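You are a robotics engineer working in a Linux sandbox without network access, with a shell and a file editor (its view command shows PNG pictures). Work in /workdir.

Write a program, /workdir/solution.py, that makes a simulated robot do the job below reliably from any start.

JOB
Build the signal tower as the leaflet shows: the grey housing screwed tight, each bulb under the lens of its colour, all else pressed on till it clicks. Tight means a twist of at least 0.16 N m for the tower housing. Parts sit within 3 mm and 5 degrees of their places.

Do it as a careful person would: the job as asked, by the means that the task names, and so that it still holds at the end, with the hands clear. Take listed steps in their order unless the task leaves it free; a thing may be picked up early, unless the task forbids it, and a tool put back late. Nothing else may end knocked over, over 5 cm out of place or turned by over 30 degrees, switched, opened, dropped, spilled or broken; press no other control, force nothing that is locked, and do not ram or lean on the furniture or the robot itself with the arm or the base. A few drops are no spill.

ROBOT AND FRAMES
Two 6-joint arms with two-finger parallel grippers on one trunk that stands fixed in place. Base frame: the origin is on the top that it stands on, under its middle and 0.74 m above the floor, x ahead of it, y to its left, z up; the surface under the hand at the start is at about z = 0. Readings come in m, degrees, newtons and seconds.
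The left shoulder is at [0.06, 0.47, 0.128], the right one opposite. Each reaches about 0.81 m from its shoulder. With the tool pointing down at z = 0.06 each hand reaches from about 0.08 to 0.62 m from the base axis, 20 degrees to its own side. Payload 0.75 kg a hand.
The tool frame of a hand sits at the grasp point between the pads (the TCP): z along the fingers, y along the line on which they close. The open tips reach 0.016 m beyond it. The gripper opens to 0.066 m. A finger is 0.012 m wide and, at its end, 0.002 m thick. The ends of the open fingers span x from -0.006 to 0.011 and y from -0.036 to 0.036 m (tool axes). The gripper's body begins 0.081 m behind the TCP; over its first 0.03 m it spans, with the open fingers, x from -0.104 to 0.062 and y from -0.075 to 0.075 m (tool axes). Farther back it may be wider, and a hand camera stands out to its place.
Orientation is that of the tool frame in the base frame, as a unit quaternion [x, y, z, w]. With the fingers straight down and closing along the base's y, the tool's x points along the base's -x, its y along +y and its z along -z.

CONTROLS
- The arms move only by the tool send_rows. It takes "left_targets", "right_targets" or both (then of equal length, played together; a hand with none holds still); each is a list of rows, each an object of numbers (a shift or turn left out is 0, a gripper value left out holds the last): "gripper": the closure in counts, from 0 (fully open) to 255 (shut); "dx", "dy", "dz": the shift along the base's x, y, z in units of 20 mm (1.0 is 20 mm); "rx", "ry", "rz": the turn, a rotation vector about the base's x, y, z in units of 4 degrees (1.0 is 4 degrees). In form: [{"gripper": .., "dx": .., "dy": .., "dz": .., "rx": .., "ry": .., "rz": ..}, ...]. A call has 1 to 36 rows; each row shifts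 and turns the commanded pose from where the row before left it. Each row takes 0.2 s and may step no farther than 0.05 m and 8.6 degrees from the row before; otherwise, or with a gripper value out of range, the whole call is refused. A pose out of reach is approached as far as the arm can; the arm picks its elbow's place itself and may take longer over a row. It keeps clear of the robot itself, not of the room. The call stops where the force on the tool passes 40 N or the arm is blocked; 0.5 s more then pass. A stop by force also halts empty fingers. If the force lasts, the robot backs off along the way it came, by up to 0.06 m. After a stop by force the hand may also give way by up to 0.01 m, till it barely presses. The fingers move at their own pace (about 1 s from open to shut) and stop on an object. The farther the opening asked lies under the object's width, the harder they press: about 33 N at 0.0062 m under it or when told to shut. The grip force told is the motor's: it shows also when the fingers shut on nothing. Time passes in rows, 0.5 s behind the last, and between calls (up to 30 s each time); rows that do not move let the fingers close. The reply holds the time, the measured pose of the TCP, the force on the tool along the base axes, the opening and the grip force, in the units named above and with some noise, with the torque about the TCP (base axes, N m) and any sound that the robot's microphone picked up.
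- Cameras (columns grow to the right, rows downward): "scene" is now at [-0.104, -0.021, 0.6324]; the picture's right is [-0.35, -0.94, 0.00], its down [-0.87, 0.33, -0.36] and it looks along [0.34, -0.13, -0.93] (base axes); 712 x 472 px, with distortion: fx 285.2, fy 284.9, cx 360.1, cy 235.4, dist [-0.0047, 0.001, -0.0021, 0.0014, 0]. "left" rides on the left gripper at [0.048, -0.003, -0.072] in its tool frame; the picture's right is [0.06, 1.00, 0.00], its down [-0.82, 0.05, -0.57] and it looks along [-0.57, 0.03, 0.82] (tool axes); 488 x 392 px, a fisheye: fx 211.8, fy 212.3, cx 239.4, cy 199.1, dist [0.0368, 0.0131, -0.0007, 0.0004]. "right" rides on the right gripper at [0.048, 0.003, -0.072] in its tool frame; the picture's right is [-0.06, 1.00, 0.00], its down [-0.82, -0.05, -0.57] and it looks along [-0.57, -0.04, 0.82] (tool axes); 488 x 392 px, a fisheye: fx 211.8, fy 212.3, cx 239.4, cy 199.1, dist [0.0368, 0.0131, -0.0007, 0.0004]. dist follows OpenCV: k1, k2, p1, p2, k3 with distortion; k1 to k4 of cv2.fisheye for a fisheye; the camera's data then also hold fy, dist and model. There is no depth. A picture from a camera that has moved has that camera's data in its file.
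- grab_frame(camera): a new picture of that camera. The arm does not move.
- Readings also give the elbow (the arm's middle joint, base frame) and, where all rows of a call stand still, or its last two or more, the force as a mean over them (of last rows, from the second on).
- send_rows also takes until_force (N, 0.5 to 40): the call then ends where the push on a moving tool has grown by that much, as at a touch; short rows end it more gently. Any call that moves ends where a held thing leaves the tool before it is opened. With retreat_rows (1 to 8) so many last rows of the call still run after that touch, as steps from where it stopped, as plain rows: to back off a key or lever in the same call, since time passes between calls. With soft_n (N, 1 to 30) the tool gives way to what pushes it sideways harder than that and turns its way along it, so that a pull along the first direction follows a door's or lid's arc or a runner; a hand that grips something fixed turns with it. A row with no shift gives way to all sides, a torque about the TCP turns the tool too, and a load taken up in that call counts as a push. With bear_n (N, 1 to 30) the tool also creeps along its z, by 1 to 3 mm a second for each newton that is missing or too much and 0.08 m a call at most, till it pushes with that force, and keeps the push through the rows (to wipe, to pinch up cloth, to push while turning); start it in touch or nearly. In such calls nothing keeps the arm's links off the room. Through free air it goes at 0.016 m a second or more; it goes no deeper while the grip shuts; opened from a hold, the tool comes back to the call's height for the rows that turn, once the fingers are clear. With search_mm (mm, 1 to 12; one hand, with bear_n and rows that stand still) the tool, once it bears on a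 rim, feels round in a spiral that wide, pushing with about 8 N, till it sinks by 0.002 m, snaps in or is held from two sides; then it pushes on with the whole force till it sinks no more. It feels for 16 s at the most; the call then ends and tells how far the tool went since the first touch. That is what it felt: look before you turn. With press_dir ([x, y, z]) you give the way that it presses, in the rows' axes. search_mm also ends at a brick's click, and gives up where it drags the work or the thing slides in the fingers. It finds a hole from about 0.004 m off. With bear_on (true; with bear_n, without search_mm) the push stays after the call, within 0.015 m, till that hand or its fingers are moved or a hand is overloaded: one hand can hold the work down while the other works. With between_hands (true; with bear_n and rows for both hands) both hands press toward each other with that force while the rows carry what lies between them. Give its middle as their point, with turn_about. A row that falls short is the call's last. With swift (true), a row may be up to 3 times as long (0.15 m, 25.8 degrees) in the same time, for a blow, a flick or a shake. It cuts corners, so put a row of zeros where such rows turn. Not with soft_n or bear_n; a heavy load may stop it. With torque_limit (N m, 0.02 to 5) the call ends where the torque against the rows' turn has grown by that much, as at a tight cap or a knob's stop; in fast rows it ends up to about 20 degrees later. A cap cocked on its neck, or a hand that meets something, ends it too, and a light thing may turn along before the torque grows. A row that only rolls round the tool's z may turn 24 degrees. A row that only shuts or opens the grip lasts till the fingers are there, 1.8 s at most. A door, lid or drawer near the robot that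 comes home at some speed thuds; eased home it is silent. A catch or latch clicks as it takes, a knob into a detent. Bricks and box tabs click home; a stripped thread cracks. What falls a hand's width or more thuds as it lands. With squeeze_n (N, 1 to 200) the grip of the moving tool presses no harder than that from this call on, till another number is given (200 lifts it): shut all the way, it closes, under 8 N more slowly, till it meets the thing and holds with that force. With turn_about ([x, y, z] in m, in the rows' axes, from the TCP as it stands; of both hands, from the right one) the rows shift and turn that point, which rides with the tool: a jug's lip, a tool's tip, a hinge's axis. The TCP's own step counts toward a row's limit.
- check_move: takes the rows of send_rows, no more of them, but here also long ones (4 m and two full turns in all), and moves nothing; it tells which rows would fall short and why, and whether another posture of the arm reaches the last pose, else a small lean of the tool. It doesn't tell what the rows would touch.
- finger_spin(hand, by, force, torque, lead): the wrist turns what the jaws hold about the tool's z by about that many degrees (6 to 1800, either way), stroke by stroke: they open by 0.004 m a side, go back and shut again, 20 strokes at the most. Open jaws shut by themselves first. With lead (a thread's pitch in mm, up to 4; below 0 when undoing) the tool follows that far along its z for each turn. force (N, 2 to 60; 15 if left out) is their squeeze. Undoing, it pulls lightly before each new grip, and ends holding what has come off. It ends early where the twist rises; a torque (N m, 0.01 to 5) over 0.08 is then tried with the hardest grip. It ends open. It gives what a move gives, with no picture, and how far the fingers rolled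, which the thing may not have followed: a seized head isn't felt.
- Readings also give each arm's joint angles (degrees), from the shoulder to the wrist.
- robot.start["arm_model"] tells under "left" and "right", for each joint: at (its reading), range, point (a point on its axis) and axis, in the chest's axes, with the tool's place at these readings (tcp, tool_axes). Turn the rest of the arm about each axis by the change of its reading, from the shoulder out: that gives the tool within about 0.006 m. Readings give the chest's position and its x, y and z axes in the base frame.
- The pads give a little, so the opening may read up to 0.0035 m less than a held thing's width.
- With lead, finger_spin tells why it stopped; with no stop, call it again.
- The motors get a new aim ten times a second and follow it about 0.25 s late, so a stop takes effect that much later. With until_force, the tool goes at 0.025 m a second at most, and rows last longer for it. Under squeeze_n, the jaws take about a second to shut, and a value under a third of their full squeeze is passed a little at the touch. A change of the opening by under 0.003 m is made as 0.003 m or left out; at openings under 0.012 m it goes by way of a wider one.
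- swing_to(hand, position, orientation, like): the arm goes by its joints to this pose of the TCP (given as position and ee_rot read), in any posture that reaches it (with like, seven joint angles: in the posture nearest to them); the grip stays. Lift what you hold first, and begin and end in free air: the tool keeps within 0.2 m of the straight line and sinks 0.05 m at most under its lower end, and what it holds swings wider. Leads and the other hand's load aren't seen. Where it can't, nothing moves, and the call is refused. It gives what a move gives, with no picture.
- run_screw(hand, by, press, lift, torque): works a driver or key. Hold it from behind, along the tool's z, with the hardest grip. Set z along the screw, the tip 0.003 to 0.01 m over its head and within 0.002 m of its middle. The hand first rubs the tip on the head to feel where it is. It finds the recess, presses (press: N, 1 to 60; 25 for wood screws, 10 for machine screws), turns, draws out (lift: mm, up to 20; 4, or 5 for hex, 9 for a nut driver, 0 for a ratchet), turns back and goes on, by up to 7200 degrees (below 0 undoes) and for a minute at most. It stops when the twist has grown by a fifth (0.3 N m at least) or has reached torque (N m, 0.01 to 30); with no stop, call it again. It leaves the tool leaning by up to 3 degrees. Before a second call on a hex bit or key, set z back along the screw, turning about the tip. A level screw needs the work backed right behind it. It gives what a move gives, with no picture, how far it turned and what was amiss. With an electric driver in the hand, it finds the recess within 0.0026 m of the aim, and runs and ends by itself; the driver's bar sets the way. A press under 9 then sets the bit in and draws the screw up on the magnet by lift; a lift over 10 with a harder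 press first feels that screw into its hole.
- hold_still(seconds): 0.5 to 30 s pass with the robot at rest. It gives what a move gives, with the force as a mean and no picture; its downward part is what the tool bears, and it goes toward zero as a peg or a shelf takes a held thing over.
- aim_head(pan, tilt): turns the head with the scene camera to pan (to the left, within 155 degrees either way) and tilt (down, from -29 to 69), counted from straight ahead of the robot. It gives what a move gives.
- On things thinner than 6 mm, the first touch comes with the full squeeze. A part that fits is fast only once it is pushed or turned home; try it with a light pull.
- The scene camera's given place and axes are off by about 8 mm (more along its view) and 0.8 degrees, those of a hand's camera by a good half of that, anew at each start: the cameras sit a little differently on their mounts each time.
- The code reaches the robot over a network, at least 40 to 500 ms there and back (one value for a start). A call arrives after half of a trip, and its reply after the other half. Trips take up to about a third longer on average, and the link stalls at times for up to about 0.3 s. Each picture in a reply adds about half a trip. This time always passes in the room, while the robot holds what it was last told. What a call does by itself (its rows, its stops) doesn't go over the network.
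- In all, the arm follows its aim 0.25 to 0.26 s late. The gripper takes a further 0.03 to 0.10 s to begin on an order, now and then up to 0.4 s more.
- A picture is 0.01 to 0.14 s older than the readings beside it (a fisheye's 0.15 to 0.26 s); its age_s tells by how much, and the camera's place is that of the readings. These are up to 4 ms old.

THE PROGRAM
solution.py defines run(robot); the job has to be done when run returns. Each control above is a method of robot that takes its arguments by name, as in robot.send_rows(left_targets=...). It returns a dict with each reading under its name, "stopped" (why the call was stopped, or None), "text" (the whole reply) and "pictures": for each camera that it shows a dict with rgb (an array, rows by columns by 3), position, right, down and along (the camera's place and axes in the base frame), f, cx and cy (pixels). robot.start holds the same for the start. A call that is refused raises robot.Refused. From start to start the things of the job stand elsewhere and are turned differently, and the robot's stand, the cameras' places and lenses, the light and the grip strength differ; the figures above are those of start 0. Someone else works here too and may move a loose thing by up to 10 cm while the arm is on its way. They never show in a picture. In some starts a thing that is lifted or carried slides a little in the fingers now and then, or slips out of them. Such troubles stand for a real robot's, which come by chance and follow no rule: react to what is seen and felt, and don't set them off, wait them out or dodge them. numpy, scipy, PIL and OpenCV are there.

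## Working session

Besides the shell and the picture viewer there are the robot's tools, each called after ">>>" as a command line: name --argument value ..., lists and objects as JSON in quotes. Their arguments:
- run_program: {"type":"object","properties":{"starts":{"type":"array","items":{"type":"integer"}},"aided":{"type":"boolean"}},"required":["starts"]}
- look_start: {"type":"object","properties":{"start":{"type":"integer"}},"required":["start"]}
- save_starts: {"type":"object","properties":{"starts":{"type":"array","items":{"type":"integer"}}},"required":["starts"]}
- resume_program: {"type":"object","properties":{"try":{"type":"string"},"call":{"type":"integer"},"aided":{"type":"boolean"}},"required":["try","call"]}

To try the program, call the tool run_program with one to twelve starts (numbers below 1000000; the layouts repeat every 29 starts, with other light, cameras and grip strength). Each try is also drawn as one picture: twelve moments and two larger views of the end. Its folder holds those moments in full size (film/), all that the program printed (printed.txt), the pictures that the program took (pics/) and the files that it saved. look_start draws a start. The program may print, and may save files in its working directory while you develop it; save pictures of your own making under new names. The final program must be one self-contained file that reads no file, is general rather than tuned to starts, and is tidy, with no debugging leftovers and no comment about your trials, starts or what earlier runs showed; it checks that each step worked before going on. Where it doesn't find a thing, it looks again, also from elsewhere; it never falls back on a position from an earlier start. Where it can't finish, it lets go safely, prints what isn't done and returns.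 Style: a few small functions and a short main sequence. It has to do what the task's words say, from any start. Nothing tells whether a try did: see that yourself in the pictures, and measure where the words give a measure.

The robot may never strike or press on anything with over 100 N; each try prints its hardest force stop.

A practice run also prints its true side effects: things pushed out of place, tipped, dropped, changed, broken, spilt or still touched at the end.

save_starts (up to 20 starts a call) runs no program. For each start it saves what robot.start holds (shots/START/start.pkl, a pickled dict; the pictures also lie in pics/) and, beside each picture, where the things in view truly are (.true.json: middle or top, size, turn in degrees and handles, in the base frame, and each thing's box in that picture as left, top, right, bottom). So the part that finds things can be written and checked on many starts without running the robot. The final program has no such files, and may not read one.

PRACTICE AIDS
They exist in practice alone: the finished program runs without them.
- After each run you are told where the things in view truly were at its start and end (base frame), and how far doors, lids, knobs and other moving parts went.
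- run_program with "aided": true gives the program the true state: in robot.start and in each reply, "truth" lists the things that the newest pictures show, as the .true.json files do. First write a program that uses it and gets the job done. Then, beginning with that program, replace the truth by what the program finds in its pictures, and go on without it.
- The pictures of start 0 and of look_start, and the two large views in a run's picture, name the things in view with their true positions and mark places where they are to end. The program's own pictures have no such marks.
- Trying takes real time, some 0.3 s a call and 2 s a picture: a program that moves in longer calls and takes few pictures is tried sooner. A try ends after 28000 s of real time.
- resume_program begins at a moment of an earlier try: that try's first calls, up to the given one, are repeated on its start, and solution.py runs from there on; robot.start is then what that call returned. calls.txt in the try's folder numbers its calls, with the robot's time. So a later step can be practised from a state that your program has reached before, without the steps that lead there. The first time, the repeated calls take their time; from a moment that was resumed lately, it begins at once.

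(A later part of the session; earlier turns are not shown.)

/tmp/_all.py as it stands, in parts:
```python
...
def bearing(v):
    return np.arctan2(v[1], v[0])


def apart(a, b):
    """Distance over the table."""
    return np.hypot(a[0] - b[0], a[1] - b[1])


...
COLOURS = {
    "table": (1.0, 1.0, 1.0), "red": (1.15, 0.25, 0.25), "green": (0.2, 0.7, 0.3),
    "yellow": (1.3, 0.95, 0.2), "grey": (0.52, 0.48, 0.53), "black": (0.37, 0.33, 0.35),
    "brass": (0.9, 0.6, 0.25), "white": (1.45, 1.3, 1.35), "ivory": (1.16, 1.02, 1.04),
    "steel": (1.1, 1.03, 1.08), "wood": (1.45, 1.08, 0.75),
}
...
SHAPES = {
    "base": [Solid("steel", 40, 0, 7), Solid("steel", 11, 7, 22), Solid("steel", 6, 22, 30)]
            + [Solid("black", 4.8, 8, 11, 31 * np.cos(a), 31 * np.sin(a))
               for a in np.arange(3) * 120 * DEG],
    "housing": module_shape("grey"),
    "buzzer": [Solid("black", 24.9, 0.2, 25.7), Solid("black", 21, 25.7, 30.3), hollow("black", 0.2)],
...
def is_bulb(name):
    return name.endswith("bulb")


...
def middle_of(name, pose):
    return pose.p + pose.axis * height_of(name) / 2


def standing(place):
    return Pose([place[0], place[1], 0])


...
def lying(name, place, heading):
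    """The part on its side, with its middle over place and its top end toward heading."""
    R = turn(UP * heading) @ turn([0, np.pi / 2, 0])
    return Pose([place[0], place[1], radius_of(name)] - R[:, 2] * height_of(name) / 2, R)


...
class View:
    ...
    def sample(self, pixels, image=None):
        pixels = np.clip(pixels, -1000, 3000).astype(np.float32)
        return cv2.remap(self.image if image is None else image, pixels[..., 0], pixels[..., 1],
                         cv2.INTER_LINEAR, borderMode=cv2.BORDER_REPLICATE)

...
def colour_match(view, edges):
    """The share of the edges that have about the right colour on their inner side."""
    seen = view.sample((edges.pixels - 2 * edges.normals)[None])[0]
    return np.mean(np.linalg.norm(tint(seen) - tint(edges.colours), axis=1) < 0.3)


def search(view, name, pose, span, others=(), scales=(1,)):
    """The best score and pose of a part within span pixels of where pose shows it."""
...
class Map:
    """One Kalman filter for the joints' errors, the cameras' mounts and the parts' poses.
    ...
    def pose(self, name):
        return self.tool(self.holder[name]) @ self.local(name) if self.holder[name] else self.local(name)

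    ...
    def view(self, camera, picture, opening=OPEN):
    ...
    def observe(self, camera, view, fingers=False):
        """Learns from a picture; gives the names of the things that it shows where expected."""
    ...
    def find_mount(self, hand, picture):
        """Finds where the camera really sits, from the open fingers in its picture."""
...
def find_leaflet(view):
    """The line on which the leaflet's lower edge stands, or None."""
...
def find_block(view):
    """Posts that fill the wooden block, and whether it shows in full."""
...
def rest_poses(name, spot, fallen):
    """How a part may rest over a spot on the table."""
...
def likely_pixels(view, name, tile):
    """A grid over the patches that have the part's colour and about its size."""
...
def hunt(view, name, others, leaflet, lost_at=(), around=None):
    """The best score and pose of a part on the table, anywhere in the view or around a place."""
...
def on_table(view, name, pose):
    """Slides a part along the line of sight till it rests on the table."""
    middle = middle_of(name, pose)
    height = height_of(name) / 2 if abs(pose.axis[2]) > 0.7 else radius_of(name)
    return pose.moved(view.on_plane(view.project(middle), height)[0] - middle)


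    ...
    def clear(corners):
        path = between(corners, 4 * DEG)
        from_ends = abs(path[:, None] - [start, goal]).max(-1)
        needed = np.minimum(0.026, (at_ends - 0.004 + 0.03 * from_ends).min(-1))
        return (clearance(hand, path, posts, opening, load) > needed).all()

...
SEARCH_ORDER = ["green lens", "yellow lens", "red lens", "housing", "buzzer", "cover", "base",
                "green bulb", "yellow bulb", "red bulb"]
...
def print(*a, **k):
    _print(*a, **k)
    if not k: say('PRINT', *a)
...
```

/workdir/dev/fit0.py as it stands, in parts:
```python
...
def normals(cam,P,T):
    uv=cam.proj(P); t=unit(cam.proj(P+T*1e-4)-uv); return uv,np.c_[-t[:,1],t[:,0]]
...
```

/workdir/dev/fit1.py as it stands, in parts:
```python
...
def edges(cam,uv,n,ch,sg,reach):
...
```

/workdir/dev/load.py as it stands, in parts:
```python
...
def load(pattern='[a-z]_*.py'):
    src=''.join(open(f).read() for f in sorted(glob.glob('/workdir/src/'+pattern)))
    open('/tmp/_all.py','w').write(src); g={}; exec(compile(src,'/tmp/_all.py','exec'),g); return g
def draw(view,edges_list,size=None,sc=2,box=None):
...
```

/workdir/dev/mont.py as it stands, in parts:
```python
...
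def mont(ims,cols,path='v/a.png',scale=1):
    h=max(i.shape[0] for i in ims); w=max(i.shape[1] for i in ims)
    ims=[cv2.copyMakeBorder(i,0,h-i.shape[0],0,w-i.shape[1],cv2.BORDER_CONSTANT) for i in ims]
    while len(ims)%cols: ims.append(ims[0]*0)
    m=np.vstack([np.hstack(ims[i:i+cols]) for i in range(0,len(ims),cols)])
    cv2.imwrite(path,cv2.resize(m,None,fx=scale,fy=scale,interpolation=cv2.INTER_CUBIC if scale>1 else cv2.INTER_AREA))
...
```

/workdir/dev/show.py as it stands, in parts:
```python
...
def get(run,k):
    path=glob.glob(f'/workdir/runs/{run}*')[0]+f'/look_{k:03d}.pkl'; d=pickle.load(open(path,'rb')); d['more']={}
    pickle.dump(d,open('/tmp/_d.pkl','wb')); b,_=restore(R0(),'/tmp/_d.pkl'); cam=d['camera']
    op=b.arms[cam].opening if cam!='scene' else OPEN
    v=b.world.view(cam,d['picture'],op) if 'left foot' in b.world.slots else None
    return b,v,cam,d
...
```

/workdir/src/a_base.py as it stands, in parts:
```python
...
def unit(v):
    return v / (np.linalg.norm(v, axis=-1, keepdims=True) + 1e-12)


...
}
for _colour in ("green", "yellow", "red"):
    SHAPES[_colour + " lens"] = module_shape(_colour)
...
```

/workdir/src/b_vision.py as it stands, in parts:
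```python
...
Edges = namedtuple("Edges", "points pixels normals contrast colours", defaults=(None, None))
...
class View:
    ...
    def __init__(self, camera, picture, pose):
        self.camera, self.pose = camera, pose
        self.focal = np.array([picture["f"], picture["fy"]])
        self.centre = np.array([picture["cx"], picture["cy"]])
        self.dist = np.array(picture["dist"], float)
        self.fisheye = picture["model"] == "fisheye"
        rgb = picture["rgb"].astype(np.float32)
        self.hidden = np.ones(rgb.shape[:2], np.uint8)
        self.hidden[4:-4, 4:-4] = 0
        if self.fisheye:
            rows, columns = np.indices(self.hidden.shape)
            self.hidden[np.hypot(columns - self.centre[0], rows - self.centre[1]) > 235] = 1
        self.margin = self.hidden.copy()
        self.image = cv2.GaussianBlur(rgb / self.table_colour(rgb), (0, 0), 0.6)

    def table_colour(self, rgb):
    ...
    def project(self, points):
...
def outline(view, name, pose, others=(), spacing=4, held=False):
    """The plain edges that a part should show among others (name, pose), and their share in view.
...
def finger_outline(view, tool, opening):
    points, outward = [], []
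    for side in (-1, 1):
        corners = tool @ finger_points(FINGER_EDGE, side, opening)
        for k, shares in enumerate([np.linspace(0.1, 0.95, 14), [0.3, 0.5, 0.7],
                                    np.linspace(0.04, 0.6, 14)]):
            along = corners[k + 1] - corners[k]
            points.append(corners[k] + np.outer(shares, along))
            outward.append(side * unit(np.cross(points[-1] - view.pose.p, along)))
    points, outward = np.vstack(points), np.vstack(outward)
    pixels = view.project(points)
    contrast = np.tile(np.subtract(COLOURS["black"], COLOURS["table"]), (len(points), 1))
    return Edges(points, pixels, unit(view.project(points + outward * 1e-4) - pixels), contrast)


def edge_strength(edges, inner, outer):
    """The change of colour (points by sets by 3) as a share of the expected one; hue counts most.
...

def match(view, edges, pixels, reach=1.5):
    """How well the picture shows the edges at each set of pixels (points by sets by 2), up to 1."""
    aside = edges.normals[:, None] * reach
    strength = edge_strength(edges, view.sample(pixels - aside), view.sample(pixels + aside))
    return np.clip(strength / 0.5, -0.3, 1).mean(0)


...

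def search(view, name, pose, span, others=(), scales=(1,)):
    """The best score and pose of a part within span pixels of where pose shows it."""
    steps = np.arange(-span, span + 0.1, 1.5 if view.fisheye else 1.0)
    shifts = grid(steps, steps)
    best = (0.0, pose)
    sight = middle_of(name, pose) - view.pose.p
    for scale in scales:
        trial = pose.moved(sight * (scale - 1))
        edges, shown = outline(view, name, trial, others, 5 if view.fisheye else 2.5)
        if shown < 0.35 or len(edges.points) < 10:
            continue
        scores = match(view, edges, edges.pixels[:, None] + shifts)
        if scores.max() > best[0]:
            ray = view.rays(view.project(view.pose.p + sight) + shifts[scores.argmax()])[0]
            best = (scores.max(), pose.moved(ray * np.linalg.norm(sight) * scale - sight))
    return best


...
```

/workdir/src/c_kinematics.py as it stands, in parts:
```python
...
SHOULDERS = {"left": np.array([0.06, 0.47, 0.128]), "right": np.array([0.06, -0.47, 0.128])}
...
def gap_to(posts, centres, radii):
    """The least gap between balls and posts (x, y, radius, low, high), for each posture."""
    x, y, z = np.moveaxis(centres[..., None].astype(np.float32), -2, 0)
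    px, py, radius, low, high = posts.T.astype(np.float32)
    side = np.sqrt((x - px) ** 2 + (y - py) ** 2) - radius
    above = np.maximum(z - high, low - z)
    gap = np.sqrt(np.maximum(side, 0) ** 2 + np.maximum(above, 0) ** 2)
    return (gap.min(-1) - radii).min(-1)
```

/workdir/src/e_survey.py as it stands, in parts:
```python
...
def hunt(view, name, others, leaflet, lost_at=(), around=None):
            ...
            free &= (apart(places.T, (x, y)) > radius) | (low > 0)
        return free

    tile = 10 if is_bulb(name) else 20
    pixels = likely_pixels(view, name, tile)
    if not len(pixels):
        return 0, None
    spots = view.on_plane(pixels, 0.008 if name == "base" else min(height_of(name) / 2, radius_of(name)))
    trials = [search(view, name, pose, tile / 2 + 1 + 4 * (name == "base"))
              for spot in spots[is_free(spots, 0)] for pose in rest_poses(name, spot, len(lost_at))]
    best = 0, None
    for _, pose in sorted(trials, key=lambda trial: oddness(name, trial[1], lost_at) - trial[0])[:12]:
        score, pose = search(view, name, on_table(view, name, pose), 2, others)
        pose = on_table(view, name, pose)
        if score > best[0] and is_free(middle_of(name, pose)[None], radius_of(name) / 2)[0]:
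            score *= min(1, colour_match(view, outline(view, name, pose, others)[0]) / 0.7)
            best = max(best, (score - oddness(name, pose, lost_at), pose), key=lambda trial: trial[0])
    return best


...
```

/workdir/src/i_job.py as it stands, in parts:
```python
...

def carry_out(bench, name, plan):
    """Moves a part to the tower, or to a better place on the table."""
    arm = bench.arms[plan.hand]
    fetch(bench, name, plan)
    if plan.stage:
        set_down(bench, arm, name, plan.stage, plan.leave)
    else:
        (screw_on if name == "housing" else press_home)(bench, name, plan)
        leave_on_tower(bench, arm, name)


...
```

>>> save_starts --starts '[1100,1101,1102,1103,1104,1105,1106,1107,1108,1109,1110,1111,1112,1113,1114,1115,1116,1117,1118,1119]'

```text
shots/1100: start.pkl, pics/000_scene.true.json, pics/000_right.true.json, pics/000_left.true.json
shots/1101: start.pkl, pics/000_scene.true.json, pics/000_right.true.json, pics/000_left.true.json
shots/1102: start.pkl, pics/000_scene.true.json, pics/000_right.true.json, pics/000_left.true.json
shots/1103: start.pkl, pics/000_scene.true.json, pics/000_right.true.json, pics/000_left.true.json
shots/1104: start.pkl, pics/000_scene.true.json, pics/000_right.true.json, pics/000_left.true.json
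shots/1105: start.pkl, pics/000_scene.true.json, pics/000_right.true.json, pics/000_left.true.json
shots/1106: start.pkl, pics/000_scene.true.json, pics/000_right.true.json, pics/000_left.true.json
shots/1107: start.pkl, pics/000_scene.true.json, pics/000_right.true.json, pics/000_left.true.json
shots/1108: start.pkl, pics/000_scene.true.json, pics/000_right.true.json, pics/000_left.true.json
shots/1109: start.pkl, pics/000_scene.true.json, pics/000_right.true.json, pics/000_left.true.json
shots/1110: start.pkl, pics/000_scene.true.json, pics/000_right.true.json, pics/000_left.true.json
shots/1111: start.pkl, pics/000_scene.true.json, pics/000_right.true.json, pics/000_left.true.json
shots/1112: start.pkl, pics/000_scene.true.json, pics/000_right.true.json, pics/000_left.true.json
shots/1113: start.pkl, pics/000_scene.true.json, pics/000_right.true.json, pics/000_left.true.json
shots/1114: start.pkl, pics/000_scene.true.json, pics/000_right.true.json, pics/000_left.true.json
shots/1115: start.pkl, pics/000_scene.true.json, pics/000_right.true.json, pics/000_left.true.json
shots/1116: start.pkl, pics/000_scene.true.json, pics/000_right.true.json, pics/000_left.true.json
shots/1117: start.pkl, pics/000_scene.true.json, pics/000_right.true.json, pics/000_left.true.json
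shots/1118: start.pkl, pics/000_scene.true.json, pics/000_right.true.json, pics/000_left.true.json
shots/1119: start.pkl, pics/000_scene.true.json, pics/000_right.true.json, pics/000_left.true.json
```

```bash
cd /workdir; nproc; free -g | head -2; cat dev/load.py dev/mont.py
```

```text
2
               total        used        free      shared  buff/cache   available
Mem:               3           0           3           0           0           3
import glob,sys,pickle,json
def load(pattern='[a-z]_*.py'):
    src=''.join(open(f).read() for f in sorted(glob.glob('/workdir/src/'+pattern)))
    open('/tmp/_all.py','w').write(src); g={}; exec(compile(src,'/tmp/_all.py','exec'),g); return g
def draw(view,edges_list,size=None,sc=2,box=None):
    import cv2,numpy as np
    im=(255*np.clip(view.image[:,:,::-1]*.62,0,1)**.8).astype('uint8')
    im[view.hidden>0]=im[view.hidden>0]//2+np.array([60,0,0],'uint8')
    if size:
        uv=np.vstack([e.pixels for e in edges_list]); c=(uv.max(0)+uv.min(0))/2; sc=size/((uv.max(0)-uv.min(0)).max()*1.25)
        M=np.array([[sc,0,size/2-c[0]*sc],[0,sc,size/2-c[1]*sc]]); out=(size,size)
    else:
        box=box or (0,0,im.shape[1],im.shape[0]); M=np.array([[sc,0,-box[0]*sc],[0,sc,-box[1]*sc]],float); out=(int((box[2]-box[0])*sc),int((box[3]-box[1])*sc))
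    im=cv2.warpAffine(im,M,out,flags=cv2.INTER_CUBIC)
    for e in edges_list:
        for u in e.pixels@M[:,:2].T+M[:,2]: cv2.circle(im,(int(round(u[0])),int(round(u[1]))),1,(255,0,255),-1)
    return im
import pickle,cv2,numpy as np,sys
def mont(ims,cols,path='v/a.png',scale=1):
    h=max(i.shape[0] for i in ims); w=max(i.shape[1] for i in ims)
    ims=[cv2.copyMakeBorder(i,0,h-i.shape[0],0,w-i.shape[1],cv2.BORDER_CONSTANT) for i in ims]
    while len(ims)%cols: ims.append(ims[0]*0)
    m=np.vstack([np.hstack(ims[i:i+cols]) for i in range(0,len(ims),cols)])
    cv2.imwrite(path,cv2.resize(m,None,fx=scale,fy=scale,interpolation=cv2.INTER_CUBIC if scale>1 else cv2.INTER_AREA))
if __name__=='__main__':
    L=pickle.load(open(sys.argv[1]+'/log.pkl','rb'))
    idx=eval(sys.argv[2]); cols=int(sys.argv[3]); sc=float(sys.argv[4]); crop=eval(sys.argv[5]) if len(sys.argv)>5 else None
    ims=[]
    for i in idx:
        if i>=len(L): break
        im=L[i]['pic']['rgb'][:,:,::-1].copy()
        if crop: im=im[crop[1]:crop[3],crop[0]:crop[2]].copy()
        im=cv2.resize(im,None,fx=sc,fy=sc,interpolation=cv2.INTER_CUBIC if sc>1 else cv2.INTER_AREA)
        cv2.putText(im,f"{i} {L[i]['tag']}",(3,14),0,0.45,(0,255,255),1); ims.append(im)
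    mont(ims,cols)
```

```bash
cd /workdir; python3 - <<'E'
def sub(path,a,b):
    s=open(path).read(); assert s.count(a)==1,(path,a,s.count(a)); open(path,'w').write(s.replace(a,b))
sub('src/b_vision.py','''        self.image = cv2.GaussianBlur(rgb / self.table_colour(rgb), (0, 0), 0.6)
''','''        image = rgb / self.table_colour(rgb)
        overexposed = np.clip((rgb - 236) / 12, 0, 1)
        image += overexposed * (image.max(-1, keepdims=True) - image)
        self.image = cv2.GaussianBlur(image, (0, 0), 0.6)
''')
sub('src/c_kinematics.py',"(gap.min(-1) - radii).min(-1)","(gap.min(-1, initial=1) - radii).min(-1)")
E
cat > dev/t_light.py <<'E'
import sys; sys.path.insert(0,'dev'); from load import *
import numpy as np,time,os,cv2
cv2.setNumThreads(1)
g=load(); globals().update(g)
def tname(n): return 'tower '+n if n in('housing','buzzer','cover') else n
S=sorted(map(int,os.listdir('shots'))) if sys.argv[1]=='all' else eval(sys.argv[1])
if len(sys.argv)>2: S=S[int(sys.argv[2])::2]
for s in S:
    st=pickle.load(open(f'shots/{s}/start.pkl','rb')); m=Map(st); v=m.view('scene',st['pictures']['scene'])
    T={t['name']:t for t in json.load(open(f'shots/{s}/pics/000_scene.true.json'))['things']}
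    L=find_leaflet(v); B,whole=find_block(v); out=[]
    tl=T.get('signal tower leaflet')
    if L and tl:
        d=np.array(tl['centre'][:2])-L.middle; e=(1000*d@L.back,1000*d@L.along,np.degrees(bearing(L.back))-90-tl['yaw'],L.half_width*1000)
        if not(20<e[0]<100 and abs(e[1])<e[3]-170 and abs((e[2]+90)%180-90)<6): out.append('L %d %d %d w%d'%e)
    else: out.append(f'L {bool(L)} {bool(tl)}')
    if not B or 'bulb block' not in T: out.append(f'B {bool(B)}')
    elif apart(np.mean(B,0),T['bulb block']['centre'])>0.033: out.append('B %d %s'%(1000*apart(np.mean(B,0),T['bulb block']['centre']),whole))
    found=[]
    for n in SEARCH_ORDER:
        sc,p=hunt(v,n,found,L)
        if sc>0.6: found.append((n,p))
        if n=='base':
            if sc<0.85 or min(abs(p.p[0]-x) for x in(.12,.17,.22,.27,.32))>0.035: out.append('base %.2f %s'%(sc,p and np.round(p.p[:2],2)))
        elif tname(n) in T:
            e=1000*apart(middle_of(n,p),T[tname(n)]['centre']) if p else 999
            c=np.array(T[tname(n)]['centre']); pose=lying(n,c,0) if is_bulb(n) else standing(c)
            if e>40 or sc<0.78: out.append('%s%s %.2f/%d vis%.1f'%('FALSE ' if e>40 and sc>0.6 else '',n,sc,e,outline(v,n,pose)[1]))
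        elif sc>0.6: out.append('unlisted %s %.2f'%(n,sc))
    for h in SHOULDERS:
        f=m.find_mount(h,st['pictures'][h])
        if f<0.85: out.append('mount %s %.2f'%(h,f))
    if out: print(s,s%29,'|'.join(out),flush=True)
E
export OMP_NUM_THREADS=1 OPENBLAS_NUM_THREADS=1; (python3 dev/t_light.py all 0 > /tmp/l0.txt 2>&1 & python3 dev/t_light.py all 1 > /tmp/l1.txt 2>&1; wait); sort -n /tmp/l0.txt /tmp/l1.txt | cut -c1-200
```

```text
5 5 L 105 -12 0 w211
7 7 yellow bulb 0.58/271 vis0.0
8 8 base 0.86 [ 0.08 -0.06]
9 9 L 102 -2 -1 w210
16 16 L 102 -14 -1 w211
21 21 L True False|red lens 0.00/999 vis1.0
23 23 red lens 0.50/6 vis0.3
25 25 L 105 15 0 w210
26 26 green lens 0.67/6 vis1.0
28 28 red lens 0.08/11 vis1.0
29 0 B True|yellow lens 0.16/284 vis1.0
1003 17 L 101 3 -2 w210
1004 18 L 102 12 1 w213
1005 19 L 103 72 0 w283
1006 20 B True
1007 21 red lens 0.14/643 vis1.0
1010 24 L 120 66 -1 w269
1019 4 L 100 -37 -1 w254
1023 8 base 0.79 [ 0.07 -0.05]
1024 9 base 0.68 [ 0.23 -0.03]
1026 11 L 106 -1 0 w214
1027 12 FALSE buzzer 0.87/858 vis1.0
1028 13 L 103 4 1 w212
1035 20 L 100 -18 0 w210
1036 21 L True False|red lens 0.13/638 vis1.0
1038 23 red lens 0.15/453 vis1.0
1041 26 L 101 3 0 w212
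1044 0 yellow lens 0.28/10 vis1.0|red lens 0.24/9 vis1.0
1045 1 L True False
1051 7 FALSE yellow bulb 0.73/332 vis1.0|red bulb 0.00/999 vis1.0
1055 11 yellow lens 0.65/10 vis1.0
1061 17 L 111 0 0 w217
1062 18 red bulb 0.70/5 vis1.0
1065 21 red lens 0.12/663 vis1.0
1067 23 L 109 8 0 w210
1068 24 L 110 2 -1 w225
1070 26 mount right 0.83
1072 28 red lens 0.57/3 vis1.0
1073 0 B True|red lens 0.65/4 vis1.0
1074 1 L True False|yellow lens 0.47/22 vis1.0
1078 5 L 103 -2 -1 w210
1081 8 base 0.87 [ 0.08 -0.04]|mount right 0.79
1085 12 L 102 1 -1 w211
1086 13 FALSE housing 1.00/516 vis1.0
1087 14 FALSE yellow bulb 0.95/98 vis1.0|red bulb 0.00/999 vis1.0
1089 16 L 101 12 -1 w210
1092 19 L 100 -45 -1 w242
1094 21 red lens 0.12/634 vis1.0
1096 23 red lens 0.35/9 vis1.0
1099 26 L 105 7 -1 w212|green lens 0.21/255 vis1.0|mount right 0.82
1108 6 FALSE buzzer 1.00/644 vis1.0
1109 7 L 102 89 0 w306
1110 8 L 100 8 -1 w210|base 0.90 [ 0.06 -0.05]
1113 11 yellow bulb 0.75/27 vis1.0
1114 12 FALSE buzzer 0.79/855 vis1.0
1116 14 L 105 9 0 w212
1118 16 L 106 1 0 w212
```

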